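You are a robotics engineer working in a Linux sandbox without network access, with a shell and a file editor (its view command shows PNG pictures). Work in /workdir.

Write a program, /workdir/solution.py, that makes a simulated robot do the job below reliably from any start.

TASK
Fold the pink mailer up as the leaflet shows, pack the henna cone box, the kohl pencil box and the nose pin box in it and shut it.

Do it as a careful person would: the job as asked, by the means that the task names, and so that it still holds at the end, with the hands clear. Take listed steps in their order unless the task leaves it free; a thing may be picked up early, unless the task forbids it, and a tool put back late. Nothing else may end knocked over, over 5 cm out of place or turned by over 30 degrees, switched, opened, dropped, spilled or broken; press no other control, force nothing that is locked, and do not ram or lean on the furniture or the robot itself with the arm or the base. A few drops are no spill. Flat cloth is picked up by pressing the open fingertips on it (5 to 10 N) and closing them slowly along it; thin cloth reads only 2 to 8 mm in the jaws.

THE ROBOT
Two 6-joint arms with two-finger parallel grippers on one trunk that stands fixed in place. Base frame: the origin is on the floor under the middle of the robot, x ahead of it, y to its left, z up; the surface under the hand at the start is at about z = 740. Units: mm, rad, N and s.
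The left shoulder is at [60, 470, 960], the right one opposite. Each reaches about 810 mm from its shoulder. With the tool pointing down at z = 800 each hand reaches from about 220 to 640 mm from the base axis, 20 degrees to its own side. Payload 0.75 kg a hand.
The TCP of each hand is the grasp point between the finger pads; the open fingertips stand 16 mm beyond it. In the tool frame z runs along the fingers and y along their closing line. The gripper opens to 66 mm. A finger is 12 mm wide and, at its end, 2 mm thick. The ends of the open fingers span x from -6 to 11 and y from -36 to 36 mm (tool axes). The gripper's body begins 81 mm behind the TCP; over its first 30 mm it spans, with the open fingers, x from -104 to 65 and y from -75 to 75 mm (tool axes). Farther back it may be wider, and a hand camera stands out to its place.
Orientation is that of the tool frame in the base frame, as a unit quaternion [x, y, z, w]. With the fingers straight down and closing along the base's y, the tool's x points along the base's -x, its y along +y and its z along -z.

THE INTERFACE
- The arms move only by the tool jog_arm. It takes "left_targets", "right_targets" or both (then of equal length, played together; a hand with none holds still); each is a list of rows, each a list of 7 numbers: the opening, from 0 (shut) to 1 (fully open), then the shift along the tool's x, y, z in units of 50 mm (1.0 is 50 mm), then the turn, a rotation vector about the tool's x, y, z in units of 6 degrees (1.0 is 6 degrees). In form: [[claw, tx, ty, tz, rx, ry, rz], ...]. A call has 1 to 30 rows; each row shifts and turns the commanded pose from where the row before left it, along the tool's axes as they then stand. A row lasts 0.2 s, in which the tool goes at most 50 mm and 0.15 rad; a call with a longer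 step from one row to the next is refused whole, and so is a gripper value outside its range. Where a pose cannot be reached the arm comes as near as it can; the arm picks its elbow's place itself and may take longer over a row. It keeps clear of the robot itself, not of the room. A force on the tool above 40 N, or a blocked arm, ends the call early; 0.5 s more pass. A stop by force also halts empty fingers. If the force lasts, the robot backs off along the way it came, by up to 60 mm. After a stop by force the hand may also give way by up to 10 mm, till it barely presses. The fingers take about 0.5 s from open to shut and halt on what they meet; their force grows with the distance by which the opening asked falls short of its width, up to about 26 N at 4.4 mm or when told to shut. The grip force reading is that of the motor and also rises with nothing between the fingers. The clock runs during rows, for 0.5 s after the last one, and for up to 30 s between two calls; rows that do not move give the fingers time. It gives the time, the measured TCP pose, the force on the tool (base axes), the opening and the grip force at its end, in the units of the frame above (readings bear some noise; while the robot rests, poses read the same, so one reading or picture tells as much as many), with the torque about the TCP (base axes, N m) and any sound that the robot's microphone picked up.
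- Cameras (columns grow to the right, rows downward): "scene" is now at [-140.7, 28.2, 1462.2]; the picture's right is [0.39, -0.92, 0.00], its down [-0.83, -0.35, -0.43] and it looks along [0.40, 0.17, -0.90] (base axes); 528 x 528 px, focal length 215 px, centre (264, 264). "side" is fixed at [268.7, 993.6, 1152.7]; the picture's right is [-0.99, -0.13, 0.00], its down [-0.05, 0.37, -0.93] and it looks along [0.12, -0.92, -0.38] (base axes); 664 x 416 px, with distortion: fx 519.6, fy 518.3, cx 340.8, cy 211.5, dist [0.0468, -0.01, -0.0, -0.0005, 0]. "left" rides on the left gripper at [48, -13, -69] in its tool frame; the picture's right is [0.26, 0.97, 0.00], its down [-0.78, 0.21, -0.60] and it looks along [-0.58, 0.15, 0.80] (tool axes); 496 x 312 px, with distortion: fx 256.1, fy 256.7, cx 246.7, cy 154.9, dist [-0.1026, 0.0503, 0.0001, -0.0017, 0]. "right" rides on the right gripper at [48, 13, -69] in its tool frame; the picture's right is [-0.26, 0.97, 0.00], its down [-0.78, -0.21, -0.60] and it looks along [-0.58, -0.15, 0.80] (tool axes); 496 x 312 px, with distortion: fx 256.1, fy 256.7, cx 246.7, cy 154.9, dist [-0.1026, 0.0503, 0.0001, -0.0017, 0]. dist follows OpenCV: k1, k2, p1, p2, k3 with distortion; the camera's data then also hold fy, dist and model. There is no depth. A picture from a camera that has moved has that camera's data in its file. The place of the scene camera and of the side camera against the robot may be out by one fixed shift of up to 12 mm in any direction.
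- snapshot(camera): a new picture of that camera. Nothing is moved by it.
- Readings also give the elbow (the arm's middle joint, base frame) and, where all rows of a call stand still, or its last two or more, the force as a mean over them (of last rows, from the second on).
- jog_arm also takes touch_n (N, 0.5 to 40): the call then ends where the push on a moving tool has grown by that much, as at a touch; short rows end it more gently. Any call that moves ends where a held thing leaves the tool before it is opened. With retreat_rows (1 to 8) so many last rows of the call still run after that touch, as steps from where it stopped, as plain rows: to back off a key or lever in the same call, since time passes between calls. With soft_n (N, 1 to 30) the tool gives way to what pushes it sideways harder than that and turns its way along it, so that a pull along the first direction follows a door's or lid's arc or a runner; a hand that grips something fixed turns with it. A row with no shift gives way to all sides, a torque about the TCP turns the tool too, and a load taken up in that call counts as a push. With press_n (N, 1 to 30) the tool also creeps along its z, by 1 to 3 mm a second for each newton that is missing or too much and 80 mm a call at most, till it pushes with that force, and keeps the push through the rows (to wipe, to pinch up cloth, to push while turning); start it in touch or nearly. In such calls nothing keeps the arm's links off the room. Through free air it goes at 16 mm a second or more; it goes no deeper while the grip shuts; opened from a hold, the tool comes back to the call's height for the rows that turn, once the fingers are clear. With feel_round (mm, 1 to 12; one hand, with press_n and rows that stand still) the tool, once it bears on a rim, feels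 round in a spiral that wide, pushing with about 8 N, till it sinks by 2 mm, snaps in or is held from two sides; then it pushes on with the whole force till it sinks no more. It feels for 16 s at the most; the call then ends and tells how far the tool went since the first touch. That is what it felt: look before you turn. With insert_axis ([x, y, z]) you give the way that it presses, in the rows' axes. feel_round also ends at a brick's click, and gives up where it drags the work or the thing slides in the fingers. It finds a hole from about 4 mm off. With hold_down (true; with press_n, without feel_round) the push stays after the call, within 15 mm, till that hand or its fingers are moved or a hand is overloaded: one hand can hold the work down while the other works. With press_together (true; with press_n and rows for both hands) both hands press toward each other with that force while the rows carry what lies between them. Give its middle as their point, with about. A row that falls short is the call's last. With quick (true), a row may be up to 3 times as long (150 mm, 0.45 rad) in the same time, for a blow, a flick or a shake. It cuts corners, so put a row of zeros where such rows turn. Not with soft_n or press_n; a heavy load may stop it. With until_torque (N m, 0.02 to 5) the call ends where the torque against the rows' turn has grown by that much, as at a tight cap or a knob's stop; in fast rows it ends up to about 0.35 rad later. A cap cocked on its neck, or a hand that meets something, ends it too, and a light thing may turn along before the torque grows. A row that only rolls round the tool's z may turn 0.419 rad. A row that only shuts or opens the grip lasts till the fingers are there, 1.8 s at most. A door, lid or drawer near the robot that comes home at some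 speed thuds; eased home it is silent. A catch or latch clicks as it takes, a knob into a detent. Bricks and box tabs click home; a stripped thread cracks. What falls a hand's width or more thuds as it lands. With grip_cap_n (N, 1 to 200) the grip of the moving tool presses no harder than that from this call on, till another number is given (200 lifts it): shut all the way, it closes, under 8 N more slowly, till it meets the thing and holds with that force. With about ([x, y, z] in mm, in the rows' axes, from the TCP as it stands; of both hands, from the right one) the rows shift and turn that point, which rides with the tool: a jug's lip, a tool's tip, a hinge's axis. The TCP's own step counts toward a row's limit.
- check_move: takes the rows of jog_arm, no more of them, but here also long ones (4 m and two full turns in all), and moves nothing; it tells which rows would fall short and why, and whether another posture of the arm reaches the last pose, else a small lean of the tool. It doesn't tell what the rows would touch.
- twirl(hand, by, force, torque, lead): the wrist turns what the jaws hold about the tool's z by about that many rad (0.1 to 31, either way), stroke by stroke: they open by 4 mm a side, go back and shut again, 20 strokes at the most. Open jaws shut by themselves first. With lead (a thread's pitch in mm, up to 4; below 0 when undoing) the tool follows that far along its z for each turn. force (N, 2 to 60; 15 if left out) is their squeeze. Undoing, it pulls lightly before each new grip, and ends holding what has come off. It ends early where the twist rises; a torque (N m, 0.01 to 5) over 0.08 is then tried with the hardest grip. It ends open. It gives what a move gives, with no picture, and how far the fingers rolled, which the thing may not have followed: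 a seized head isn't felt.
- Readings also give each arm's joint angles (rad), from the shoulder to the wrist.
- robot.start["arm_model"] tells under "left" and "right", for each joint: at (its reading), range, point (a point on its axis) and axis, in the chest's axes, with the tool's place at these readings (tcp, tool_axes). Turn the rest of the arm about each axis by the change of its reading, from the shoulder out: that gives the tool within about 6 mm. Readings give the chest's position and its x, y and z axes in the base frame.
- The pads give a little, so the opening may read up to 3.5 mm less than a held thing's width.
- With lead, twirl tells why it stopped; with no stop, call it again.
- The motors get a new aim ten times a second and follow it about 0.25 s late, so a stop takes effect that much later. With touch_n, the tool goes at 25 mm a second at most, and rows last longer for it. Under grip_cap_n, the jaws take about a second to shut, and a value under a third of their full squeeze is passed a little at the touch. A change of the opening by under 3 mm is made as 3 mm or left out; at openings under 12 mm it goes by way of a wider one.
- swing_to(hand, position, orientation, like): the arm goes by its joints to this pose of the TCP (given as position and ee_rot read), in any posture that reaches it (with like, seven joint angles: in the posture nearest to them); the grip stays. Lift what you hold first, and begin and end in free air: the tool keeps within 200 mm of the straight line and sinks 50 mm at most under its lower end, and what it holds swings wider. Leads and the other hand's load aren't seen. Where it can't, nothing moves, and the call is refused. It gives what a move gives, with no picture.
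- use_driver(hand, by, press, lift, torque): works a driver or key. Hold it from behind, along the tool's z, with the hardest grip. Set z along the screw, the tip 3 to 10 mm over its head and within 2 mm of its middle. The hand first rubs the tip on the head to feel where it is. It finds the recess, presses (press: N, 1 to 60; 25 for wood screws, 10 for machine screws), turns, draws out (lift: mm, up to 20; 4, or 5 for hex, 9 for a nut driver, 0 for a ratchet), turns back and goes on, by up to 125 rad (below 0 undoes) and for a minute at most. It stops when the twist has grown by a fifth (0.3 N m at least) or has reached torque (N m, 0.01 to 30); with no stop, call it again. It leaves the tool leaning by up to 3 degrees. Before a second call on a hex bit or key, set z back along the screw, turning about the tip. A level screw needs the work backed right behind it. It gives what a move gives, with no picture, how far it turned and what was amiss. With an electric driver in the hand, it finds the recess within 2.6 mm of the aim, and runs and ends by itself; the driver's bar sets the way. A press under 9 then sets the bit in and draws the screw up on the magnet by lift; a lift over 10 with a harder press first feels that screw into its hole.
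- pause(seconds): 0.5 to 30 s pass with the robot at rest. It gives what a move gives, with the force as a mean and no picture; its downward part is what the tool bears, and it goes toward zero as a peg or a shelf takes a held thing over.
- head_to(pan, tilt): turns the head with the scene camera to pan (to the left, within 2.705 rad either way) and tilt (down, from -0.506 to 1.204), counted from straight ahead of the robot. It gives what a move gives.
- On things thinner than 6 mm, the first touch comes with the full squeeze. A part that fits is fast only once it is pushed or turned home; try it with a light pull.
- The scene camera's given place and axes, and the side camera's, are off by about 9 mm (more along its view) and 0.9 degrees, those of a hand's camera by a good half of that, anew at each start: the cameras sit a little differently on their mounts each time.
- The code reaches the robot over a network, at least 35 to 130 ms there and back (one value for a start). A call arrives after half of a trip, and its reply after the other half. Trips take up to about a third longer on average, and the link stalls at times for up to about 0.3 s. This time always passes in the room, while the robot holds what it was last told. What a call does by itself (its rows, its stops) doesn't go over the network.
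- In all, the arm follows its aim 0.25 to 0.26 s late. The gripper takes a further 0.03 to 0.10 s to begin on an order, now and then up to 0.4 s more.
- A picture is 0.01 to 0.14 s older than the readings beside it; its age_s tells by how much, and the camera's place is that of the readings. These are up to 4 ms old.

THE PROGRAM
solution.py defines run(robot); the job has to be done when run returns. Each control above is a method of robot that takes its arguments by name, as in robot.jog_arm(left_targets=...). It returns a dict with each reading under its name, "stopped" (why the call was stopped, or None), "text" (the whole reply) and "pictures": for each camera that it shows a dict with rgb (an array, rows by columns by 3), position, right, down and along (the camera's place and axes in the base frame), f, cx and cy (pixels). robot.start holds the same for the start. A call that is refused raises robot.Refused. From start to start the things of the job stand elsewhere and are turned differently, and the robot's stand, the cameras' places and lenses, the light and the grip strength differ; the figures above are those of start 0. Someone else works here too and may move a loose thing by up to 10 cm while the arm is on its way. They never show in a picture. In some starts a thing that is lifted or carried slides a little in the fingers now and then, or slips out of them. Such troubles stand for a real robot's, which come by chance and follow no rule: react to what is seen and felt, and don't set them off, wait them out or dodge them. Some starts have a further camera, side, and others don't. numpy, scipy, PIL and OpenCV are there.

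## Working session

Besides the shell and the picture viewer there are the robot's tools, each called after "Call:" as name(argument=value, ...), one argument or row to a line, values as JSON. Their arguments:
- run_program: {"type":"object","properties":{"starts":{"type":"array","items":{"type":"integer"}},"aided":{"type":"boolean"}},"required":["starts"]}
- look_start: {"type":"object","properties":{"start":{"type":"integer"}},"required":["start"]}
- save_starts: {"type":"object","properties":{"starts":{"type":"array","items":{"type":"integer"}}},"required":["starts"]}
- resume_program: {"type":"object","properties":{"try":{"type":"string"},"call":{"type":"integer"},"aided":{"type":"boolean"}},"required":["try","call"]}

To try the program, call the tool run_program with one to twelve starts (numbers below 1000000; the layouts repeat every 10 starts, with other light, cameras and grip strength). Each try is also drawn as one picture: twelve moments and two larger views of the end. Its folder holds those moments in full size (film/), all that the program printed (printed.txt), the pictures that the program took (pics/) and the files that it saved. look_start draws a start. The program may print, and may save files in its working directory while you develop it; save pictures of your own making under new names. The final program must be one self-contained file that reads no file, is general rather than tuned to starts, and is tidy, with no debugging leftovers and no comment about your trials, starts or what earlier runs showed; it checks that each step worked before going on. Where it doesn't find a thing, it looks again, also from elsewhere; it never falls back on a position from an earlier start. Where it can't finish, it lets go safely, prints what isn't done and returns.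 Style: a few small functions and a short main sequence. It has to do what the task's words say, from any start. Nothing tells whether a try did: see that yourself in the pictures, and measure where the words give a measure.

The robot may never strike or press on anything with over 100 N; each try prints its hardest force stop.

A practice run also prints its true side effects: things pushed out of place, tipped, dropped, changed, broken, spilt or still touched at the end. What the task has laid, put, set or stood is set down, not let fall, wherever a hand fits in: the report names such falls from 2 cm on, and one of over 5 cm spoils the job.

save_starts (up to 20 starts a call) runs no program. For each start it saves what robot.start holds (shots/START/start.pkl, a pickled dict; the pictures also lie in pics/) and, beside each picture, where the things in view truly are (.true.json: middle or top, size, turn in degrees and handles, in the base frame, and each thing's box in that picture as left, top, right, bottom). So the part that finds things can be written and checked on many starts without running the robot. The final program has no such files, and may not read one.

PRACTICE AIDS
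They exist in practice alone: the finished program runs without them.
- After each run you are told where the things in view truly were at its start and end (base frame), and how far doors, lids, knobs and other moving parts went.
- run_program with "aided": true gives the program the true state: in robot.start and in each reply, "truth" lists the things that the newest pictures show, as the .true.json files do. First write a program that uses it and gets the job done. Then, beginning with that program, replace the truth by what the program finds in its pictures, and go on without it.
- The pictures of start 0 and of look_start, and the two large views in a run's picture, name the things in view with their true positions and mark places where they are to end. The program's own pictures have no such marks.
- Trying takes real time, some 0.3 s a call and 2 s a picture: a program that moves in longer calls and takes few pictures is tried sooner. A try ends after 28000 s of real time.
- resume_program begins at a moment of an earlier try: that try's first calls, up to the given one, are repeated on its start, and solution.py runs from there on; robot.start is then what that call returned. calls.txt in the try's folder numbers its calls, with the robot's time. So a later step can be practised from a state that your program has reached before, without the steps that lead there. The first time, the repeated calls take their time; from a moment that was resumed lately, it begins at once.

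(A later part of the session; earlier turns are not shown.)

```bash
cd /workdir && cat job.py
```

```text
from boxes import *


def lean(degrees, towards):
    """The way the fingers point when the hand leans by so much towards that compass direction."""
    return -turn((0, 0, 1), towards) @ turn((0, 1, 0), degrees)[:, 2]


def posed(p, tilt, towards, roll=0):
    """The hand leaning by tilt towards a compass direction; unrolled, its camera is on its lower side."""
    R = turn((0, 0, 1), towards) @ turn((0, 1, 0), tilt) @ np.diag([1, -1, -1]) @ turn((0, 0, 1), roll)
    return frame(R, p)


def within_reach(arm, tip, rise=100):
    q = arm.solve(above(tip, rise), arm.zero, anew=True)
    return q is not None and abs(q[5]) < 2.6 and q[4] > 0.25 and arm.solve(tip, q) is not None


def look_at(rig, arm, place):
    """A close picture of this place, or None if it is too far."""
    towards = np.degrees(np.arctan2(*(arm.pivots[1] - place[:3, 3])[1::-1]))
    for tilt in (0, 10, -10, 20, -20, -30, -40):
        tip = posed(place[:3, 3], tilt, towards) @ frame(p=(50, 0, -170))
        if within_reach(arm, tip, 0):
            rig.grip({arm: JAW}, rows=1, grip_cap_n=200)
            park(rig, rig.other(arm))
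            rig.swing({arm: tip})
            return rig.look(arm)


def guesses(rig, name):
    """Places where the box may be, each with an arm to look there: where it was left, then where it shows."""
    if name in rig.places:
        yield rig.places[name]
    for x, y in ((0, 0), (-30, 220), (110, -110)):
        rig.swing({arm: frame(p=(x, y * arm.side, 0)) @ parked(arm) for arm in rig.arms})
        found = [fit for arm in (None, *rig.arms) for fit in spot_box(rig.look(arm), name, TABLE, 30)]
        for _, place in sorted(found, key=lambda fit: fit[0]):
            yield rig.left if place[1, 3] > 0 else rig.right, place


def find_box(rig, name):
    """The arm that is over the box, and the box's frame."""
    for arm, place in guesses(rig, name):
        for _ in range(3):
            picture = look_at(rig, arm, place)
            found = spot_box(picture, name, place[2, 3], 5.5) if picture else []
            if not found:
                break
            before, place = place, found[0][1]
            if apart(before, place)[0] < 30:
                rig.places[name] = arm, place
                rig.box(name, place)  # dbg
                return arm, place
    raise Failed(f'the {name} is not to be found')


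def grasps(size, most):
    """Fingertip frames for taking a box across its width, in its own frame, the most upright first."""
    leans = itertools.product(range(-most, most + 1, 12), (0, -7, 7) if most > 36 else (0,))
    for along, across in sorted(leans, key=lambda t: abs(t[0]) + 4 * abs(t[1])):
        for yaw in (0, 180) + (90, 270) * (most > 36 and size[0] < JAW - 8):
            R = turn((0, 0, 1), yaw) @ turn((1, 0, 0), across) @ turn((0, 1, 0), along) @ hand((0, 0, 0))[:3, :3]
            yield frame(R, (4 * R[0, 2], 4 * R[1, 2], 4.5 + abs(along) / 16 + abs(across) / 3))


def plan_shift(arm, size, box, places, most=48):
    """A grasp on the box and the first of the places to which it can take it."""
    for grasp in grasps(size, most):
        for place in places if within_reach(arm, box @ grasp) else ():
            if within_reach(arm, place @ grasp):
                return grasp, place


def take(rig, arm, name, box, grasp):
    """Lift the box; tells whether it is in the hand."""
    tip, size = box @ grasp, BOXES[name][0]
    rig.swing({arm: above(tip, 100)})
    rig.move({arm: [above(tip, 28)]}, pace=20, exact=True)
    if lies_at(rig.look(arm), name, box):
        rig.grip({arm: min(JAW, abs(grasp[:3, 1]) @ size + 24)}, rows=2)
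        rig.move({arm: [tip]}, pace=6)
        rig.grip({arm: 0}, rows=3, grip_cap_n=7)
        rig.carrying = arm.gap > 10
        print('grip', arm.gap, grasp[:3, 2])  # dbg
    rig.move({arm: [above(tip, 100)]}, pace=15)
    rig.carrying = rig.carrying and arm.gap > 10
    return rig.carrying


def set_down(rig, arm, tip):
    if arm.gap < 10:
        raise Stopped('the box has slipped from the fingers')
    rig.move({arm: [above(tip, 10)]}, pace=10, exact=True)
    rig.move({arm: [tip]}, pace=4, free=False)
    rig.carrying = False
    rig.grip({arm: min(JAW, arm.gap + 9)}, rows=3, grip_cap_n=200)
    rig.move({arm: [above(tip, 100)]}, pace=12)


def withdraw(rig, arm):
    """After a move that was cut short: lower what the hand holds till it touches, let go and rise."""
    if rig.carrying and arm.gap > arm.opening + 10:
        down = arm.tip()[2, :3] * (TABLE - arm.tip()[2, 3]) / 30
        rig.jog({arm: [[0, *down / 50, 0, 0, 0]] * 30}, touch_n=8)
        rig.recover({})
    rig.carrying = False
    rig.grip({arm: min(JAW, arm.gap + 12)}, rows=3, grip_cap_n=200)
    rig.move({arm: [above(arm.tip(), max(10, TABLE + 120 - arm.tip()[2, 3]))]}, pace=10, free=False)


@contextlib.contextmanager
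def guarded(rig, arm):
    """Take a move that is cut short as a try that has failed."""
    try:
        yield
    except Stopped:
        print('STOP', traceback.format_exc(limit=4).replace('\n', ' ')[-420:])  # dbg
        withdraw(rig, arm)


def room(name, box, blank):
    """How far the box is from being in the way of the blank and of the hands that fold it."""
    hull = cv2.convexHull(np.float32(np.vstack([panel[3] for panel in PANELS.values()])))
    points = carry(box, np.r_[corners(BOXES[name][0])[::2], [(0, 0, 0)]])
    gaps = [-cv2.pointPolygonTest(hull, p[:2], True) - 25 * t for t in np.linspace(0, 1, 5)
            for p in carry(np.linalg.inv(between(blank, HOME, t)), points)]
    return min(*gaps, abs(box[1, 3] - HOME[1, 3]) - 240)


def free_places(rig, arm, name, box):
    """Places on bare table and out of the mailer's way, on the arm's side; the nearest to the box first."""
    size, picture, found = BOXES[name][0], rig.pictures[0], []
    area = np.array(list(itertools.product(np.linspace(-0.5, 0.5, 15), np.linspace(-0.5, 0.5, 9), [0]))) * np.add(size, 50)
    bare = np.float32((picture.hsv[..., 1] < 0.25) & (picture.hsv[..., 2] > 0.5))
    places = [flat(x, y * arm.side, yaw) for x in range(270, 560, 15) for y in range(265, 540, 15) for yaw in (0, 90)]
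    for place in sorted(places, key=lambda place: apart(place, box)[0]):
        if np.all(sample(bare, picture.pixels(carry(place, area))) > 0.5) and room(name, place, rig.base) > 30:
            found += [place, place @ flat(0, 0, 180, 0)]
    return found[:60]


def put_aside(rig, arm, name, box):
    plan = plan_shift(arm, BOXES[name][0], box, free_places(rig, arm, name, box))
    if plan is None:
        raise Failed(f'the {name} cannot be put aside')
    grasp, place = plan
    if take(rig, arm, name, box, grasp):
        rig.swing({arm: above(place @ grasp, 100)})
        rig.places[name] = arm, place
        set_down(rig, arm, place @ grasp)


def clear_way(rig):
    """Put aside the boxes that lie on the blank or on its way to the place of work."""
    for name in BOXES:
        for _ in range(6):
            park(rig)
            blank = locate(rig)
            arm, box = find_box(rig, name)
            if room(name, box, blank) > 12:
                break
            with guarded(rig, arm):
                put_aside(rig, arm, name, box)
        else:
            raise Failed(f'the {name} is in the way')


def put_in(rig, arm, name, box, grasp, inside):
    if take(rig, arm, name, box, grasp):
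        over = above(inside @ grasp, 100 - inside[2, 3])
        rig.swing({arm: rig.base @ frame(p=(-25, 235 * arm.side, 0)) @ over})
        rig.move({arm: [rig.base @ frame(p=(-10, 0, 0)) @ over]}, pace=20)
        rig.places[name] = arm, locate(rig) @ inside
        rig.move({arm: [above(rig.base @ over, -25)]}, pace=10, exact=True)
        set_down(rig, arm, rig.base @ inside @ grasp)


def pack_box(rig, name, level, most):
    """Lay the box along the middle of the mailer at this level, with the hand leaning by most degrees or less."""
    size = BOXES[name][0]
    for _ in range(8):
        park(rig)
        mailer = locate(rig)
        arm, box = find_box(rig, name)
        if np.all(np.abs(carry(np.linalg.inv(mailer) @ box, corners(size))[:, :2]) < (46, 80)):
            return
        plan = plan_shift(arm, size, box, [mailer @ flat(0, 0, yaw, level) for yaw in (90, 270)], most)
        with guarded(rig, arm):
            if plan is None:
                put_aside(rig, arm, name, box)
            else:
                put_in(rig, arm, name, box, plan[0], np.linalg.inv(mailer) @ plan[1])
    raise Failed(f'the {name} is not in the mailer')


def pack(rig):
    level = CARD
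    for name, most in zip(BOXES, (12, 24, 36)):
        pack_box(rig, name, level, most)
        level += BOXES[name][0][2]
    park(rig)


# ---------------------------------------------------------------- holding the mailer

def approach(rig, arm, spot, height):
    """Bring the hand over this spot of the mailer, wherever that lies by then; gives the spot's frame."""
    for _ in range(4):
        before = rig.base
        rig.swing({arm: above(before @ spot, height)})
        if near(before, locate(rig), 12):
            return rig.base @ spot
    raise Failed('the mailer does not lie still')


def slide(rig, spots, force):
    """Take the mailer to the place of work under fingertips that press on these spots."""
    rig.move({arm: [arm.pressing(between(rig.base, HOME, t) @ spot, (0, 0, -force)) for t in np.linspace(0, 1, 10)]
              for arm, spot in spots.items()}, pace=8, free=False)
    for _ in range(2):
        lack = {arm: (HOME @ spot - arm.tip())[:3, 3] * (1, 1, 0) for arm, spot in spots.items()}
        rig.move({arm: [frame(p=lack[arm]) @ arm.tip(arm.goal)] for arm in spots}, pace=4, free=False)
    rig.base = HOME


def drag_spot(arm, blank):
    for tilt, u in itertools.product((15, 30, 42), (30, 83, -30, 185)):
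        spot = posed((u, 122 * arm.side, 6), tilt, 100 * arm.side)
        way = [above(between(blank, HOME, t) @ spot, -25) for t in (0, 0.3, 0.6, 1)]
        if way[0][0, 3] > 295 and all(within_reach(arm, tip, 85) for tip in way):
            return spot
    raise Failed('the mailer is out of reach')


def drag(rig, blank):
    """Slide the flat blank to the place of work with both hands."""
    spots = {arm: drag_spot(arm, blank) for arm in rig.arms}
    rig.grip({arm: JAW for arm in spots}, rows=1)
    rig.swing({arm: above(blank @ spot, 60) for arm, spot in spots.items()})
    rig.move({arm: [above(blank @ spot, 6)] for arm, spot in spots.items()}, exact=True)
    if near(blank, locate(rig), 15):
        rig.move({arm: [arm.pressing(rig.base @ spot, (0, 0, -10))] for arm, spot in spots.items()}, pace=3, free=False)
        slide(rig, spots, 10)
        blank = HOME
    for height, pace in ((12, 5), (60, 30)):
        rig.move({arm: [above(blank @ spot, height)] for arm, spot in spots.items()}, pace, free=False)


def lay_out(rig):
    """Clear the blank, draw it to the place of work and calibrate there once more."""
    for _ in range(9):
        if not (rig.places and all(room(name, box, rig.base) > 0 for name, (_, box) in rig.places.items())):
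            clear_way(rig)
        elif not near(rig.base, HOME, 9):
            drag(rig, rig.base)
        elif len(rig.surveys) == 1:
            survey(rig)
        else:
            return
        park(rig)
        locate(rig)
    raise Failed('the mailer could not be drawn to the place of work')


def press_down(rig, arm, force):
    tip = above(arm.pinned, 4)
    rig.move({arm: [tip, arm.pressing(tip, (0, 0, -force))]}, pace=3, free=False)


def pin(rig, arm, spot, force=24, height=110):
    """Hold the mailer down with the open fingertips on this spot."""
    rig.grip({arm: JAW}, rows=1, grip_cap_n=200)
    for _ in range(4):
        arm.pinned = tip = approach(rig, arm, spot, height)
        rig.move({arm: [above(tip, 10)]}, exact=True)
        press_down(rig, arm, force)
        if near(tip, locate(rig) @ spot, 15):
            if near(rig.base, HOME, 30):
                return
            slide(rig, {arm: above(spot, 4)}, 12)
            arm.pinned = HOME @ spot
        unpin(rig, arm)
    raise Failed('the mailer cannot be held down')


def unpin(rig, arm, height=110):
    rig.move({arm: [above(arm.pinned, 14)]}, pace=5, free=False)
    rig.move({arm: [above(arm.pinned, height)]})


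def astride(s, v, w, tilt=0, gap=0, u=0, back=0):
    """The hand across a side wall, its inner fingertip v from the middle at the height w.

    It leans outwards by tilt and towards the robot by back; a gap below 0 places the outer fingertip."""
    tip = hand((u, s * v, w), lean(tilt, 90 * s)) @ frame(turn((0, -1, 0), back))
    return tip @ frame(p=(0, s * gap / 2, 0))


@contextlib.contextmanager
def hold_side(rig, arm):
    """Pinch a finished side wall and press it down on the table."""
    rig.grip({arm: 34}, rows=1, grip_cap_n=200)
    tip = approach(rig, arm, astride(arm.side, 95, 36, u=-11, back=30), 70)
    rig.move({arm: [above(tip, 40), tip]}, pace=12)
    rig.grip({arm: 0}, rows=3)
    if arm.gap < 4:
        raise Failed('a side wall is not between the fingers')
    rig.bear(arm, (0, 0, -14))
    yield
    let_go(rig, arm)
    park(rig)


def sideways(arm, v, w):
    """The open hand pointing at its side wall, with the fingertips level."""
    return posed((0, v * arm.side, w), 71, 90 * arm.side)


def square_up(rig):
    """Take the folded mailer between the fingertips of both hands, and set it straight at the place of work.

    Its frame is then known by the right hand's touch."""
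    def both(base, v, height=0):
        return {arm: base @ sideways(arm, v, 52 + height) for arm in rig.arms}
    rig.grip({arm: JAW for arm in rig.arms}, rows=1, grip_cap_n=200)
    for _ in range(4):
        before = rig.base
        rig.swing(both(before, 122, 60))
        if near(before, locate(rig), 12):
            break
    for base, v, pace in ((rig.base, 122, 15), (rig.base, 97, 4), (HOME, 97, 4)):
        rig.move({arm: [tip] for arm, tip in both(base, v).items()}, pace, free=False)
    rig.move({rig.left: [both(HOME, 125)[rig.left]]}, pace=4, free=False)
    felt = rig.right.tip() @ np.linalg.inv(sideways(rig.right, 101.3, 0))
    rig.move({arm: [both(HOME, 125, height)[arm] for height in (0, 60)] for arm in rig.arms}, pace=15, free=False)
    park(rig)
    seen = locate(rig)
    rig.base = flat(seen[0, 3], felt[1, 3], heading(seen))
    print('felt', felt[:2, 3], round(heading(felt), 1), 'seen', seen[:2, 3], round(heading(seen), 1))  # dbg


@contextlib.contextmanager
def hold_top(rig, arm):
    """Press on the narrow top of a side wall, clear of the way of the wing."""
    aim = 92.5
    for _ in range(4):
        square_up(rig)
        arm.pinned = rig.base @ sideways(arm, aim, 69)
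        rig.swing({arm: rig.base @ sideways(arm, 125, 110)})
        rig.move({arm: [above(arm.pinned, 25), above(arm.pinned, 7)]}, pace=8, exact=True)
        press_down(rig, arm, 26)
        _, v, w = np.abs(carry(np.linalg.inv(rig.base), arm.tip()[:3, 3]))
        print('top', aim, carry(np.linalg.inv(rig.base), arm.tip()[:3, 3]), arm.force)  # dbg
< truncated lines 356-519 >
...8, -s
    kink(rig, arm, *edge)
    fold_over(rig, arm, stand_up(rig, arm, *edge, {('back ear', s): 84}), 40, -s, 154, 20)


def fold_front_and_ears(rig):
    loosen_front(rig)
    pin(rig, rig.right, posed((50, -30, 3), 40, -80, 180), 26, 90)
    achieve(rig, fold_front, rig.left, {'front': 80})
    unpin(rig, rig.right, 20)
    for arm in rig.arms:
        s, other = arm.side, rig.other(arm)
        pin(rig, other, posed((50, -45 * s, 3), 25, -60 * s, 180))
        achieve(rig, fold_front_ear, arm, {('front ear', s): 84}, 60)
        achieve(rig, fold_back_ear, arm, {('back ear', s): 87})
        park(rig, arm)
        unpin(rig, other)
    park(rig)


# ---------------------------------------------------------------- back wall and side walls

def straighten_front(rig, arm):
    def at(a):
        return rig.base @ posed(carry(folded('front', {'front': a}), (-104.5, 60, -1)), 25, 180)
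    rig.grip({arm: 0}, rows=1)
    rig.swing({arm: above(at(60), 80)})
    rig.move({arm: [at(60)]})
    rig.push(arm, [at(a) for a in (75, 85, 93)], pace=5, settle=1)
    set_crease(rig)
    rig.move({arm: [at(65), above(at(60), 80)]}, pace=8, free=False)


def crease_side(rig, arm):
    """Lift a side wall by its free end, and bend it inwards at all its creases."""
    s = arm.side

    def at(outer, inner, tilt, x=42):
        angles = {('outer', s): outer, ('top', s): inner / 2, ('inner', s): inner / 2}
        _, v, w = carry(folded(('inner', s), angles), (0, s * (168 + x), -1))
        return rig.base @ astride(s, s * v, w, tilt, -28)
    edge = crease(0, 164.5 * s, 90 * s), 65.7, -s
    kink(rig, arm, *edge)
    stand_up(rig, arm, *edge, {('outer', s): 5, ('top', s): 18, ('inner', s): 68})
    held = [rig.base @ astride(s, 98.3 + 66 * np.cos(a), 30 + 66 * np.sin(a)) for a in np.radians(range(0, 91, 15))]
    rig.move({arm: held[:1]}, pace=5, free=False)
    rig.grip({arm: 0}, rows=3, grip_cap_n=12)
    rig.push(arm, held[1:], pace=6)
    rig.move({arm: [(at(90, 5, 3, 28), 28)]}, pace=4, free=False)
    rig.push(arm, [at(90, *k) for k in ((20, 10, 32), (40, 20, 37), (60, 30), (82, 40), (105, 30), (125, 20))], pace=6)
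    set_crease(rig)
    rig.move({arm: [at(85, 110, 25), at(70, 95, 30), at(55, 80, 30), at(45, 70, 30)]}, pace=8, free=False)
    rig.move({arm: [above(arm.tip(arm.goal), 50)]})
    rig.angles['top', s] = 7


def take_back_ear(rig):
    """Grip the right back ear, as a handle for the back wall; gives the hand's frame for each angle of that wall."""
    arm = rig.right
    for _ in range(3):
        def at(a, base=rig.base):
            p = carry(folded('back', {'back': a}), (101, -94.9, 34))
            return base @ posed(p, np.interp(a, (66, 100), (3, 43)), 180, 180)
        rig.grip({arm: 40}, rows=1, grip_cap_n=200)
        rig.swing({arm: above(at(0), 70)})
        rig.move({arm: [at(0)]}, pace=15)
        rig.grip({arm: 0}, rows=3, grip_cap_n=12)
        if arm.gap > 0.5:
            return at
        let_go(rig, arm)
        locate(rig)
    raise Failed('the back ear is not between the fingers')


def raise_back(rig):
    """Raise the back wall by its ear; the right hand keeps it up and holds the mailer down."""
    left, right = rig.arms
    pin(rig, left, posed((6, 25, 3), 15, 180, 180), height=120)
    at = take_back_ear(rig)
    rig.push(right, [at(a) for a in (10, 20, 30, 40, 50, 60, 66, 66)], pace=6, stride=3)
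    rig.grip({right: 0}, rows=3, grip_cap_n=200)
    rig.move({right: [right.pressing(at(66), (0, 0, -14))]}, pace=3, free=False)
    unpin(rig, left, 75)
    rig.move({left: [frame(p=(0, 25, 140)) @ left.pinned]})
    park(rig, left)
    for angles in ((75, 83), (92,), (100,)):
        rig.move({right: [right.pressing(at(a), (0, 0, -14)) for a in angles]}, pace=5, free=False)
    rig.angles['lid'] = -1
    if not stands(rig, {'back': 88}):
        raise Failed('the back wall is not up')


def close_side(rig, arm):
    """Roll a side wall in over the ears, and keep it pinched."""
    s, rig.clicked = arm.side, False
    keys = path([(147, 84, 212, 10), (111, 93, 176, 10), (70, 88, 132, 18), (58, 77, 104, 25), (57, 68, 100, 18),
                 (59, 52, 100, 8), (65, 39, 100, 2), (75, 33, 100, 0), (89, 31, 100, 0)], 2)

    def at(inner, w, outer, tilt):
        gap = min(JAW, (outer - inner) / np.cos(np.radians(tilt)))
        return rig.base @ astride(s, inner, w, tilt, gap, -11, 30), gap
    for _ in range(3):
        with guarded(rig, arm):
            rig.grip({arm: JAW}, rows=1, grip_cap_n=200)
            rig.swing({arm: above(at(*keys[0])[0], 45)})
            rig.move({arm: [at(*keys[0])]})
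            rig.push(arm, [at(*key) for key in keys[1:]], pace=5, stride=1)
            rig.grip({arm: 0})
            rig.peek('closed')  # dbg
            if not 5 < arm.gap < 18:
                raise Stopped('the side wall is caught')
            return rig.angles.update({('outer', s): 90, ('top', s): 55, ('inner', s): 123,
                                      ('front ear', s): 90, ('back ear', s): 90})
        locate(rig)
    raise Failed(f'the {arm.name} side wall does not close')


def bend_lid_back(rig, arm):
    """Crease the lid backwards, out of the hands' way."""
    def at(a):
        p = carry(folded('lid', {'back': 90, 'lid': -a}), (211.6, -45, CARD + 2))
        return rig.base @ posed(p, np.interp(a, (0, 80), (44, 25)), np.interp(a, (0, 80), (-165, -135)))
    rig.grip({arm: 0}, rows=1)
    rig.swing({arm: frame(p=(-15, 0, 0)) @ at(-12)})
    rig.move({arm: [at(a) for a in range(-10, 101, 10)]}, pace=12, free=False)
    set_crease(rig)
    rig.move({arm: [at(a) for a in range(90, 29, -10)]}, pace=15, free=False)


def press_top(rig, arm):
    """Press on the top of the side wall that the other hand pinches, with the flank of the shut fingers."""
    other, s = rig.other(arm), -arm.side
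    rig.grip({arm: 0}, rows=1, grip_cap_n=200)
    rig.bear(other, (0, 0, -18))
    wall = carry(np.linalg.inv(rig.base), other.tip()[:3, 3])[1]

    def at(beyond, w):
        return rig.base @ posed((15, wall + s * beyond, w), 68, -90 * s, -96 * s)
    rig.swing({arm: at(-75, 150)})
    rig.move({arm: [at(-35, 88), at(11, 80)]}, pace=10, exact=True)
    rig.move({arm: [at(11, 68)]}, pace=3, free=False)
    rig.grip({other: 0}, rows=2, grip_cap_n=10)
    with contextlib.suppress(Stopped):
        for force in (20, 28, 34, 39, 43, 47, 50, 53, 56):
            rig.bear(arm, force * np.array([0.13, 0.22 * s, -1]))
            if arm.force[2] > (31 if rig.clicked else 35) or s * (arm.tip() - other.tip())[1, 3] < 4:
                break
    rig.peek(f'press{force} {rig.clicked}'); print('presser', *[carry(np.linalg.inv(rig.base), a.tip()[:3, 3]) for a in (arm, other)], round(wall, 1))  # dbg
    rig.move({arm: [at(11, 84)]}, pace=3, free=False)
    rig.move({arm: [at(-75, 150)]}, pace=15)
    rig.grip({other: 0}, rows=2, grip_cap_n=200)


def latch_side(rig, arm):
    """Have the other hand press the side wall that this one pinches, till its tabs click into the base."""
    for _ in range(3):
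        press_top(rig, rig.other(arm))
        rig.angles.update({('top', arm.side): 87, ('inner', arm.side): 93, 'front': 88})
        locate(rig)
        if rig.clicked:
            return
    raise Failed(f'the tabs of the {arm.name} side wall do not click')


def fold_walls(rig):
    left, right = rig.arms
    pin(rig, right, posed((40, -40, 3), 25, -60, 180))
    achieve(rig, crease_side, left, {('outer', 1): 48, ('inner', 1): 65}, 30)
    achieve(rig, straighten_front, left, {'front': 84})
    park(rig, left)
    unpin(rig, right)
    park(rig)
    rig.mark('prep')  # dbg
    raise_back(rig)
    close_side(rig, left)
    let_go(rig, right)
    locate(rig)
    achieve(rig, bend_lid_back, right, {'lid': -51})
    latch_side(rig, left)
    rig.mark('left')  # dbg
    achieve(rig, crease_side, right, {('outer', -1): 46, ('inner', -1): 61}, 30)
    close_side(rig, right)
    let_go(rig, left)
    locate(rig)
    latch_side(rig, right)
    let_go(rig, right)
    park(rig)
    with hold_side(rig, left):
        press_top(rig, right)
    if not stands(rig, {('outer', 1): 90, ('outer', -1): 90, 'back': 90, 'front': 90}):
        raise Failed('the walls have sprung open')


# ---------------------------------------------------------------- the lid

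def fold_wing(rig, arm):
    """Turn a wing of the lid up between loose fingers, then squeeze it over from the side."""
    s = arm.side
    lid = locate(rig) @ folded('lid', rig.fitted)

    def around(a, r=14):
        out = polar(1, a) - polar(0, a)
        return lid @ crease(176, 86.9 * s, 90 * s) @ hand(polar(r, a), -out - (skew * s, 0, 0), (-s, 0, 0))

    def across(y, z, tilt, gap):
        tip = by_finger(hand((0, y, z), lean(90 - tilt, 90), (-s, 0, 0)), (0, 0, 1), gap)
        return lid @ crease(186, 86.9 * s, 90 * s) @ tip, gap
    for skew in (0.6, 0.5, 0.4, 0.3, 0.2, 0.1, 0):
        if all(within_reach(arm, frame(p=(6, 0, 0)) @ around(a), 0) for a in (0, 105)):
            break
    rig.grip({arm: 44}, rows=1, grip_cap_n=200)
    rig.swing({arm: above(around(0, 80), 70)})
    if rig.fitted['wing', s] < 30:
        rig.move({arm: [around(0, 80), around(0)]}, pace=15)
        rig.grip({arm: 8}, rows=3)
        rig.move({arm: [around(a) for a in range(15, 106, 15)]}, pace=8, free=False)
        rig.robot.pause(seconds=2)
        rig.move({arm: [(around(a), 22) for a in (90, 70, 50)] + [around(50, 75)]}, pace=12, free=False)
    rig.move({arm: [(around(15, 90), 46), across(75, 25, 8, 46)]})
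    for key in ((30, 25, 6, 46), (14, 33, 3, 48), (0, 37, 0, 48), (-16, 36, 0, 42), (-34, 33, 0, 35), (-56, 25, 0, 25)):
        rig.move({arm: [across(*key)]}, pace=6, free=False)
    set_crease(rig)
    rig.move({arm: [across(-56, 63.5, 0, JAW)]}, pace=6, free=False)
    rig.move({arm: [across(39, 63.5, 0, JAW), above(across(39, 63.5, 0, JAW)[0], 80)]}, pace=15)


def fold_wings(rig):
    for arm in rig.arms:
        square_up(rig)
        rig.angles['lid'] = -46
        achieve(rig, fold_wing, arm, {('wing', arm.side): 89}, 12, hold_side)


def behind_lid(rig, a):
    """The shut left hand behind the lid's edge, with the lid at the angle a."""
    p = carry(folded('lid', {'back': 90, 'lid': a}), (207.6, 62, np.interp(a, (0, 70), (-10, -4))))
    return rig.base @ posed(p, np.interp(a, (-20, 70), (78, 45)), 90)


def raise_lid(rig, arm):
    first = behind_lid(rig, -64)
    rig.grip({arm: 0}, rows=1)
    rig.swing({arm: above(first, 60) @ frame(p=(0, 0, -70))})
    rig.move({arm: [first @ frame(p=(0, 0, -60)), first]}, pace=20)
    rig.move({arm: [behind_lid(rig, a) for a in (*range(-50, 1, 10), 5)]}, pace=10, free=False)
    rig.move({arm: [behind_lid(rig, -15), frame(p=(0, 60, 40)) @ behind_lid(rig, -15)]}, pace=15, free=False)


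def crease_flap(rig, arm):
    """Bend the tuck flap between loose fingers, which reach over its free edge."""
    def around(lid, flap, skew=16, r=8):
        tip = hand((229.2 + r, -15, CARD / 2), turn((0, 0, 1), skew) @ (-1, 0, 0), (0, 1, 0))
        return rig.base @ folded('flap', {'back': 90, 'lid': lid, 'flap': flap}) @ tip
    keys = [around(*key) for key in path([(-8, 0, 35), (-12, 25, 22), (-20, 55, 16), (-32, 88, 16), (-45, 122, 16)], 2)]
    rig.grip({arm: 50}, rows=1)
    rig.swing({arm: keys[0] @ frame(p=(0, 0, -95))})
    rig.move({arm: keys[:1]}, pace=15)
    rig.grip({arm: 7}, rows=3)
    rig.push(arm, keys[1:], pace=8, stride=1)
    set_crease(rig)
    rig.move({arm: [around(-22, 102), around(0, 82), (around(0, 68), 28)]}, pace=10, free=False)
    rig.move({arm: [around(0, 68, r=68)]}, pace=12, free=False)
    rig.move({arm: [frame(p=(0, 130, 0)) @ around(0, 68, r=68)]})


def lower_lid(rig, arm):
    """Crease the lid forwards, so that it rests half shut."""
    first = behind_lid(rig, -36)
    rig.grip({arm: 0}, rows=1)
    rig.swing({arm: first @ frame(p=(0, 0, -75))})
    rig.move({arm: [first]}, pace=20)
    rig.move({arm: [behind_lid(rig, a) for a in range(-30, 61, 10)]}, pace=10, free=False)
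    rig.push(arm, [behind_lid(rig, a) for a in (66, 72)], pace=5, stride=1, settle=1)
    set_crease(rig)
    rig.move({arm: [behind_lid(rig, a) for a in range(60, 9, -10)]}, pace=15, free=False)
    rig.move({arm: [above(arm.tip(arm.goal), 25)]})


def tuck_flap(rig, arm):
    """With one finger on the lid, bend the flap under with the other, lead it behind the front wall and press the lid home."""
    def at(lid, flap=0):
        angles = {'back': 90, 'lid': lid, 'flap': flap}
        rear = carry(folded('lid', angles), (196.2, -25, -0.5))
        front = carry(folded('flap', angles), (262.2, -25, 0)) if flap else rear - (61, 0, 12)
        tip = hand((rear + front) / 2, np.cross((0, 1, 0), rear - front), (0, 1, 0)) @ frame(turn((0, -1, 0), 22))
        return rig.base @ tip @ frame(p=(0, 0, -1)), np.linalg.norm(rear - front)
    keys = [at(*key) for key in path([(37, 62), (42, 80), (45, 96), (46, 110), (54, 111), (62, 111), (71, 108)], 2)]
    rig.grip({arm: keys[0][1]}, rows=1)
    rig.swing({arm: above(keys[0][0], 55)})
    rig.move({arm: keys[:1]}, pace=10)
    for k in range(1, len(keys), 4): rig.push(arm, keys[k:k + 4], pace=4, stride=1); rig.peek(f'flap{k}', names='lid flap')  # dbg
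    keys = keys[:1]  # dbg
    rig.push(arm, keys[1:] + [at(a) for a in (72, 80, 86, 90, 92)], pace=4, stride=1)
    rig.bear(arm, (0, 0, -18))
    set_crease(rig)
    rig.move({arm: [at(80)]}, pace=5, free=False)
    rig.move({arm: [above(at(80)[0], 70)]})


def shut(rig):
    for step, wanted, slack in ((raise_lid, {'lid': -16}, 20), (crease_flap, {'flap': 66}, 25),
                                (lower_lid, {'lid': 33}, 20), (tuck_flap, {'lid': 89, 'flap': 90}, 8)):
        achieve(rig, step, rig.left, wanted, slack, hold_top)
        rig.mark(step.__name__)  # dbg
    rig.robot.pause(seconds=3)
    if not stands(rig, {'lid': 89}, 8):
        raise Failed('the lid does not stay shut')


# ---------------------------------------------------------------- the job

STAGES = {'finding the mailer': get_ready,
          'laying it out': lay_out,
          'folding the front wall and the ears': fold_front_and_ears,
          'folding the back and side walls': fold_walls,
          'folding the wings': fold_wings,
          'packing the boxes': pack,
          'shutting the lid': shut}


def run(robot):
    rig = Rig(robot)
    for k, stage in enumerate(STAGES.values()):
        try:
            stage(rig)
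            rig.mark(stage.__name__)  # dbg
        except (Failed, robot.Refused) as trouble:
            print(f"Stopped: {trouble}. Not done: {', '.join(list(STAGES)[k:])}.")
            print(traceback.format_exc()[-900:]); rig.peek('failed')  # dbg
            for arm in rig.arms:
                with contextlib.suppress(Failed, robot.Refused):
                    withdraw(rig, arm)
            return
    print('The mailer is folded, packed and shut.')
```

```bash
cd /workdir && sed -n 356,520p job.py
```

```text
        if abs(v - 93.6) < 2.2 and w > 60:
            break
        aim += np.clip(93.6 - v, -1.5, 1.5)
        leave_top(rig, arm)
    else:
        raise Failed('the mailer cannot be held down')
    yield
    print('top', carry(np.linalg.inv(rig.base), arm.tip()[:3, 3]), arm.force)  # dbg
    leave_top(rig, arm)


def leave_top(rig, arm):
    rig.move({arm: [above(arm.tip(), 14), rig.base @ sideways(arm, 125, 100)]}, pace=6, free=False)
    park(rig)


def let_go(rig, arm, height=70):
    rig.bear(arm, (0, 0, 0))
    rig.grip({arm: 30}, rows=3, grip_cap_n=200)
    rig.move({arm: [above(arm.tip(), height)]}, pace=10)


# ---------------------------------------------------------------- front wall and ears

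def stands(rig, wanted, slack=20):
    """Look whether the hinges stand at about the wanted angles."""
    before = dict(rig.angles)
    rig.angles.update(wanted)
    locate(rig, before)
    found = {hinge: measure(rig, hinge) for hinge in wanted}
    amiss = {hinge: angle for hinge, angle in found.items() if abs(angle - wanted[hinge]) > slack}
    rig.angles.update(amiss)
    return not amiss


def achieve(rig, step, arm, wanted, slack=20, hold=None):
    """Do the step with this arm, while the other may hold the mailer, till the hinges stand at the wanted angles."""
    for _ in range(3):
        with hold(rig, rig.other(arm)) if hold else contextlib.nullcontext(), guarded(rig, arm):
            step(rig, arm)
        if stands(rig, wanted, slack):
            return
    raise Failed(f"the {arm.name} hand could not {step.__name__.replace('_', ' ')}")


def set_crease(rig):
    """Card springs back less after it has been held bent for a while."""
    rig.robot.pause(seconds=4)
    rig.peek('over')  # dbg


def by_finger(tip, side, gap=JAW):
    """The hand's frame that puts the finger on that side where the tip frame has the middle."""
    return tip @ frame(p=(0, -np.sign(tip[:3, 1] @ side) * gap / 2, 0))


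def crease(u, v, towards):
    """A frame on a crease, with its y pointing out along the panel in that compass direction."""
    return flat(u, v, towards - 90, 0)


def polar(r, degrees, behind=0):
    """A place in a crease's frame, r along the raised panel and so far behind its middle."""
    return carry(frame(turn((1, 0, 0), degrees), (0, 0, CARD / 2)), (0, r, -behind))


def upright(p, camera, tilt=5.5, gap=JAW):
    """The hand astride a crease, leaning outwards by tilt, with its outer fingertip at p."""
    return by_finger(hand(p, lean(tilt, 90), (camera, 0, 0)), (0, 1, 0), gap)


def path(keys, steps):
    """Rows of numbers, with so many more filled in between each and the next."""
    keys = np.array(keys, float)
    return [a + (b - a) * k / steps for a, b in zip(keys, keys[1:]) for k in range(steps)] + [keys[-1]]


def lift_edge(rig, arm, M, r, camera, squeeze, last):
    """Press one finger's pad against the edge of a lying panel and raise it; tells if it is still there."""
    def at(v, w):
        return M @ upright((0, v, w), camera)
    rig.grip({arm: JAW}, rows=2, grip_cap_n=200)
    rig.swing({arm: at(r + 3, 75)})
    rig.move({arm: [at(r + 3, 9)]})
    for w in range(1, -9, -1):
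        rig.move({arm: [at(r + 3, w)]}, pace=2, free=False)
        if arm.force[2] > 4.5:
            break
    rig.grip({arm: 0}, rows=3, grip_cap_n=squeeze)
    rig.move({arm: [at(r + 3, 2)]}, pace=1.5, free=False)
    gaps = [arm.gap]  # dbg
    for a in range(9, last + 1, 9):
        way = [at(*polar(r, a + k)[1:] + (16 - 2 * squeeze, 0.5)) for k in (-6, -3, 0)]
        rig.move({arm: way}, pace=1.5 + a / 30, free=False)
        gaps.append(arm.gap)  # dbg
        if arm.gap < 6:
            break
    rig.grip({arm: 0}, rows=3)
    print('lift', w, *[round(g) for g in gaps], arm.gap)  # dbg
    return arm.gap > 0.5


def kink(rig, arm, place, r, camera, squeeze=5):
    """Bend a flat panel a little, so that its edge stays clear of the table and gives the finger a sure hold."""
    lift_edge(rig, arm, rig.base @ place, r, camera, squeeze, 27)
    set_crease(rig)
    rig.grip({arm: JAW}, rows=2, grip_cap_n=200)
    rig.move({arm: [rig.base @ place @ upright((0, r + 3, 75), camera)]})


def stand_up(rig, arm, place, r, camera, held):
    """Stand up the kinked panel at this crease of the blank; it stays between the fingers, at the angles in held."""
    rig.angles.update({hinge: min(angle, 8) for hinge, angle in held.items()})
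    for squeeze in (5.5, 7, 6, 8, 5, 7):
        M = locate(rig) @ place
        if lift_edge(rig, arm, M, r, camera, squeeze, 54):
            rig.move({arm: [(M @ upright((0, 2, 0.7 * r), camera, gap=28), 28)]}, pace=6, free=False)
            rig.angles.update(held)
            return locate(rig) @ place
    raise Failed('a panel could not be lifted')


def fold_over(rig, arm, M, r, camera, last, tilt=5.5):
    """Push the panel that stands between the fingers over to the last angle, and let it spring back."""
    def at(a, r=r):
        return M @ upright(polar(r, a, 2), camera, np.interp(a, (90, 145), (5.5, tilt)), 28)
    way = [at(a) for a in (*range(90, last - 5, 15), last)]
    rig.push(arm, way, settle=1)
    set_crease(rig)
    rig.move({arm: way[-2::-1] + [at(70), at(60, r + 35), above(at(60, r + 35), 30)]}, pace=12, free=False)


def loosen_front(rig):
    """The front wall is too stiff to be lifted by its lying edge: kink an ear first, then the wall by that ear."""
    pin(rig, rig.right, posed((-5, 60, 3), 38, -80, 180), 26, 90)
    kink(rig, rig.left, crease(-78, 94.9, 90), 52.8, -1, 3.5)
    kink(rig, rig.left, crease(-56.5, 111, 180), 60.2, -1, 6)
    unpin(rig, rig.right, 40)


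def fold_front(rig, arm):
    M = stand_up(rig, arm, crease(-56.5, 20, 180), 63.1, -1, {'front': 80, ('front ear', 1): -3, ('front ear', -1): -3})
    fold_over(rig, arm, M, 43, -1, 146)


def fold_front_ear(rig, arm):
    s = arm.side

    def behind(a):
        p = carry(folded(('front ear', s), {'front': 84, ('front ear', s): a}), (-70.5, s * 136.9, -0.5))
        return rig.base @ posed(p, 45, np.interp(a, (-10, 70), (100, 70)) * s, -90 * s)
    start = frame(p=(-8, 0, 0)) @ behind(-35)
    rig.grip({arm: 0}, rows=1)
    rig.swing({arm: above(start, 100)})
    rig.move({arm: [start, behind(-35)]})
    rig.move({arm: [behind(a) for a in range(-15, 80, 15)]}, pace=10, free=False)
    rig.push(arm, [behind(a) for a in (90, 105, 120, 130, 136, 140)])
    set_crease(rig)
    rig.move({arm: [behind(a) for a in (120, 100, 80, 60)] + [above(behind(50), 90)]}, pace=12, free=False)


def fold_back_ear(rig, arm):
    s = arm.side
    edge = crease(84, 94.9 * s, 90 * s), 52.8, -s
    kink(rig, arm, *edge)
```

```bash
cd /workdir && sed -n 358,484p core.py; cat dev.py devsol.py; cat lo.sh
```

```text
    def swing(self, tips):
        """Take each arm to its frame through free air, by its joints."""
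        rows = {}
        for arm, way in {arm: arm.swing(tip) for arm, tip in tips.items()}.items():
            arm.load = np.zeros(6)
            for q in way:
                self.step(rows, {arm: q})
        self.play(rows)
        for arm in tips:
            arm.learn()

    def grip(self, openings, rows=4, **options):
        for arm, opening in openings.items():
            arm.opening = opening
        self.play({arm: [[arm.opening / JAW] + [0] * 6] * rows for arm in openings}, **options)

    def look(self, arm=None):
        """A picture from the camera of this arm, or else of the scene; its place is as calibrated."""
        name = arm.name if arm else 'scene'
        reply = self.robot.snapshot(camera=name)
        picture = Picture(reply['pictures'][name], self.whites.get(name))
        self.whites[name] = picture.white
        if arm and arm.mount is not None:
            picture.place = arm.tool(arm.q) @ arm.mount
        elif not arm and self.head is not None:
            picture.place = self.head
        self.seen(name, reply, picture)  # dbg
        return picture


def hand(p, point=(0, 0, -1), camera=(-1, 0, 0)):
    """Fingertip frame at p, pointing that way, with the camera towards that side."""
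    z = unit(point)
    y = unit(np.cross(z, camera))
    return frame(np.array([np.cross(y, z), y, z]).T, p)


# ---------------------------------------------------------------- pictures

class Picture:
    """A camera's picture, with its colours taken against that of the table."""

    def __init__(self, data, white=None):
        self.data, self.rgb = data, np.float32(data['rgb'])
        self.place = frame(squared([data['right'], data['down'], data['along']]), data['position'])
        self.white = self.table_colour() if white is None else white
        self.light = self.rgb.mean(2)
        self.hsv = cv2.cvtColor(self.rgb / self.white, cv2.COLOR_RGB2HSV)
        self.pink = np.clip(self.rgb / self.white @ np.float32([1, -1.6, 0.6]), 0, 0.4)
        self.lit = np.float32(cv2.blur(self.hsv[..., 2], (5, 5)) > 0.4)
        dark = cv2.morphologyEx(np.uint8(self.hsv[..., 2] < 0.33), cv2.MORPH_OPEN, np.ones((7, 7), np.uint8))
        self.clear = np.float32(cv2.erode(1 - dark, np.ones((7, 7), np.uint8), borderValue=0))

    def table_colour(self):
        at = self.pixels(list(itertools.product(range(240, 640, 8), range(-480, 480, 8), [TABLE])))
        rgb = np.stack([sample(channel, at) for channel in self.rgb.transpose(2, 0, 1)], 1)
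        rgb = rgb[rgb.min(1) > 0.55 * np.maximum(rgb.max(1), np.nanpercentile(rgb, 70))]
        pink = rgb @ (1, -1.6, 0.6) / rgb.sum(1)
        return np.median(rgb[pink < np.percentile(pink, 10) + 0.03], 0)

    def votes(self):
        """1 where the picture shows pink card, -1 where it shows the table, 0 where that cannot be told."""
        hue, saturation, _ = self.hsv.transpose(2, 0, 1)
        card = (self.pink > 0.13) & ((hue > 290) | (hue < 20))
        return self.lit * (np.float32(card) - ((self.pink < 0.11) & (saturation < 0.35)))

    def pixels(self, points, place=None):
        """Where points show in the picture; NaN far out of view."""
        place, d = self.place if place is None else place, self.data
        seen = (np.asarray(points, float) - place[:3, 3]) @ place[:3, :3]
        xy = seen[..., :2] / np.maximum(seen[..., 2:], 1e-3)
        xy[np.linalg.norm(xy, axis=-1) > 2.2] = np.nan
        x, y, (k1, k2, p1, p2, k3) = xy[..., 0], xy[..., 1], d.get('dist', np.zeros(5))
        r2 = x * x + y * y
        s = 1 + r2 * (k1 + r2 * (k2 + r2 * k3))
        return np.stack([d['f'] * (x * s + 2 * p1 * x * y + p2 * (r2 + 2 * x * x)) + d['cx'],
                         d.get('fy', d['f']) * (y * s + p1 * (r2 + 2 * y * y) + 2 * p2 * x * y) + d['cy']], -1)

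    def normals(self, points, along, outward, place=None):
        """Pixels of edge points, and the picture's directions across the edges, outwards."""
        at = self.pixels(points, place)
        tangent = self.pixels(points + 0.5 * along, place) - at
        normal = tangent[:, ::-1] * [1, -1] / (np.linalg.norm(tangent, axis=1, keepdims=True) + 1e-9)
        return at, normal * np.sign(((self.pixels(points + outward, place) - at) * normal).sum(1))[:, None]

    def on_level(self, pixels, z):
        """The points at the height z that show at these pixels."""
        d = self.data
        lens = np.array([[d['f'], 0, d['cx']], [0, d.get('fy', d['f']), d['cy']], [0, 0, 1]])
        rays = cv2.undistortPoints(np.float32(pixels)[:, None], lens, np.array(d.get('dist', [])))[:, 0]
        rays = np.c_[rays, np.ones(len(rays))] @ self.place[:3, :3].T
        return self.place[:3, 3] + rays * (z - self.place[2, 3]) / np.minimum(rays[:, 2:], -0.05)


def sample(image, pixels):
    at = np.nan_to_num(pixels, nan=-9) - 0.5
    return map_coordinates(image, [at[..., 1], at[..., 0]], order=1, cval=np.nan)


def steps_across(image, at, normal, reach, width, valid=None):
    """Place and size of the largest fall of the image along each normal."""
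    t = np.arange(-reach - width, reach + width + 0.01, 0.5)
    line, k = at[:, None] + t[:, None] * normal[:, None], int(4 * width)
    values = sample(image, line)
    if valid is not None:
        values[~(sample(valid, line) > 0.5)] = np.nan
    fall = np.nan_to_num(values[:, :-k] - values[:, k:])
    best, size = fall.argmax(1), fall.max(1)
    weight = np.clip(fall - 0.6 * size[:, None], 0, None) * (np.abs(np.arange(fall.shape[1]) - best[:, None]) <= k)
    shift = (weight * t[k // 2:-k // 2]).sum(1) / (weight.sum(1) + 1e-9)
    return at + shift[:, None] * normal, np.where((best > 0) & (best < fall.shape[1] - 1), size, 0)


def finger_edges(gap):
    """Points, directions and outward sides of the fingers' outline, in the tool frame."""
    edges = []
    for s in (1, -1):
        for d in np.linspace(3, 38, 12):
            far, near = np.array([-0.358, s * 0.098, -1]), np.array([0.208, s * 0.416, -1])
            edges.append([(-0.88, s * gap / 2, 16) + d * far, far, (-3, 0, 0)])
            edges.append([(8.71, s * (gap / 2 + 2.71), 16) + d * near, near, (0, 3 * s, 0)])
        edges += [[(x, s * gap / 2, 16), (1, 0, 0), (0, 0, 3)] for x in np.linspace(1, 6.7, 6)]
    return np.array(edges, float).transpose(1, 0, 2)


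def find_mount(pictures, nominal, gap):
    """The camera's frame on the hand, from the outline of the open fingers."""
from core import *
import pickle
np.set_printoptions(precision=1,suppress=True,linewidth=200)
SHORT={'left':'L','right':'R','front':'F','back':'B','ear':'e','wall':'','outer':'o','inner':'i','top':'t','lid':'lid','wing':'w','tuck':'','flap':'flap'}
N=[0]
TN={'front wall':'front','back wall':'back','lid':'lid','lid tuck flap':'flap','tuck flap':'flap'}
for w,s_ in (('left',1),('right',-1)):
    TN.update({f'{w} outer wall':('outer',s_),f'{w} wall top':('top',s_),f'{w} inner wall':('inner',s_),f'{w} front ear':('front ear',s_),f'{w} back ear':('back ear',s_),f'{w} lid wing':('wing',s_)})
def short(n): return n if isinstance(n,str) else 'LR'[n[1]<0]+''.join(w[0] for w in n[0].split())
def truth(rig,cams=('side',),tag=None,known={}):
    T=dict(known)
    for c in cams:
        r=rig.robot.snapshot(camera=c)
        for t in r.get('truth',[]): T[t['name']]=t
        if tag and c==cams[0]: N[0]+=1;cv2.imwrite(f's{N[0]:03d}_{tag}_{c}.jpg',r['pictures'][c]['rgb'][:,:,::-1])
    A={TN[n[12:]]:t['now'] for n,t in T.items() if 'now' in t and n.startswith('pink')}
    P,Q=[],[]
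    for n,t in T.items():
        if 'now' in t and n.startswith('pink'):
            k=TN[n[12:]];par,piv,ax,out=PANELS[k]
            if par=='base': P.append((*piv,1.5));Q.append(t['pivot'])
    m=T.get('pink mailer');B=None
    if m: P.append((0,0,1.5));Q.append(m['centre'])
    for n,t in T.items():
        if 'now' in t and n.startswith('pink'):
            k=TN[n[12:]];par,piv,ax,out=PANELS[k]
            if par!='base' and par in A and (PANELS[par][0]=='base' or PANELS[par][0] in A):
                pv={'wing':(172.5,piv[1]),'front ear':(-88.7,piv[1]),'back ear':(88.7,piv[1])}.get(k[0],piv)
                if k[0] not in ('wing','front ear','back ear'): P.append(carry(folded(par,A),(*pv,1.5)));Q.append(t['pivot'])
    if len(P)>=2 or m:
        P=np.array(P);Q=np.array(Q);f=least_squares(lambda x:np.r_[(carry(flat(*x),P)-Q)[:,:2].ravel(),(x[2]-m['yaw']-90) if m else 0],[*Q.mean(0)[:2],0]);B=flat(*f.x)
    rig.A,rig.T=A,T
    return B,A
def fmt(A,names=None): return ' '.join(f'{short(k)}={v:.0f}' for k,v in A.items() if (abs(v)>=0.6 if names is None else short(k) in names.split()))
def pose(B): return None if B is None else np.array([*B[:2,3],np.degrees(np.arctan2(B[1,0],B[0,0]))])

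def cam(rig): return 'side' if 'side' in rig.robot.start['pictures'] else 'scene'
def peek(rig,tag,names=None):
    B,A=truth(rig,(cam(rig),),tag.replace(' ','_'));print(f'[{N[0]}]',tag,pose(B),fmt(A,names) if names else news(rig,A),'F',*[a.force.round().astype(int) for a in rig.arms],'gap',*[round(a.gap) for a in rig.arms]);return B
Rig.peek=peek
LAST={}
def news(rig,A):
    out={k:v for k,v in A.items() if abs(v-LAST.get(k,0))>=2};LAST.update(out);return ' '.join(f'{short(k)}={v:.0f}' for k,v in out.items())
K=[0];SEEN={};ERR=[]
def seen(rig,name,reply,picture):
    for t in reply.get('truth',[]): SEEN[t['name']]=t
Rig.seen=seen
def box(rig,name,T):
    t=SEEN.get(name)
    print('box',name[:5],pose(T),*(('err',pose(T)[:2]-t['centre'][:2],round((pose(T)[2]-t['yaw']+90)%180-90),'tilt',t['tilt']) if t else ()))
Rig.box=box
def where(): return '.'.join(f.name for f in traceback.extract_stack() if f.filename.endswith('job.py') and f.name not in ('run','achieve'))
def record(rig,B,A):
    K[0]+=1
    pickle.dump(dict(tag=where(),B=B,A=A,fit=(rig.base,rig.fitted),prior=dict(rig.angles),pics=[dict(data={**p.data,'rgb':cv2.imencode('.png',p.data['rgb'])[1]},place=p.place,white=p.white) for p in rig.pictures],
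        arms=[dict(tip=a.tip(),gap=a.gap,force=a.force,q=a.q) for a in rig.arms]),open(f'view{K[0]:03d}.pkl','wb'))
import builtins
real=builtins.print
def watch():
    import core,boxes,job,dev
    def to_file(*a):
        real(*a,file=open('log.txt','a'))
        if str(a[0]).startswith(('Stopped','The mailer')): real(*a)
    for m in (core,boxes,job,dev): m.print=to_file
    def locate(rig,*o):
        SEEN.clear();before=rig.base;B=core.locate(rig,*o);T,A=truth(rig,(),known=SEEN);SEEN.clear();record(rig,T,A)
        if T is not None:
            ERR.append(pose(B)-pose(T));d=ERR[-1]-np.median(ERR[-9:],0)
            if np.abs(d).max()>2.5: print('LOC',K[0],where(),d)
        elif not near(before,B,8): print('JUMP',K[0],where(),pose(before),pose(B))
        return B
    def measure(rig,h):
        a=core.measure(rig,h);t=rig.A.get(h);print('meas',K[0],short(h),round(a),t);return a
    job.locate,job.measure=locate,measure
def mark(rig,tag):
    rig.peek('== '+tag);print('   at',pose(rig.base),'err',np.median(ERR[-9:],0) if ERR else '','t',round(rig.reply['clock']))
    c=rig.robot.pause(seconds=0.5)['clock']
    pickle.dump((c,{**{k:v for k,v in rig.__dict__.items() if k not in ('robot','reply','pictures')},'surveys':[0]*len(rig.surveys)}),open(f'state_{tag}.pkl','wb'))
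Rig.mark=mark
def resume(robot,run,tag):
    import glob
    rig=Rig.__new__(Rig);rig.robot=robot;rig.__dict__.update(pickle.load(open(glob.glob(f'/workdir/runs/{run}*')[0]+f'/state_{tag}.pkl','rb'))[1]);return rig
import sys; sys.path.insert(0,'/workdir')
import dev, job
def run(robot):
    dev.watch(); job.run(robot)
# usage: lo.sh rundir [grep pattern]
grep "${2:-.}" runs/$1*/log.txt | grep -v "^pin" | sed 's/  */ /g; s/\[ /[/g' | cut -c1-${3:-140}
```

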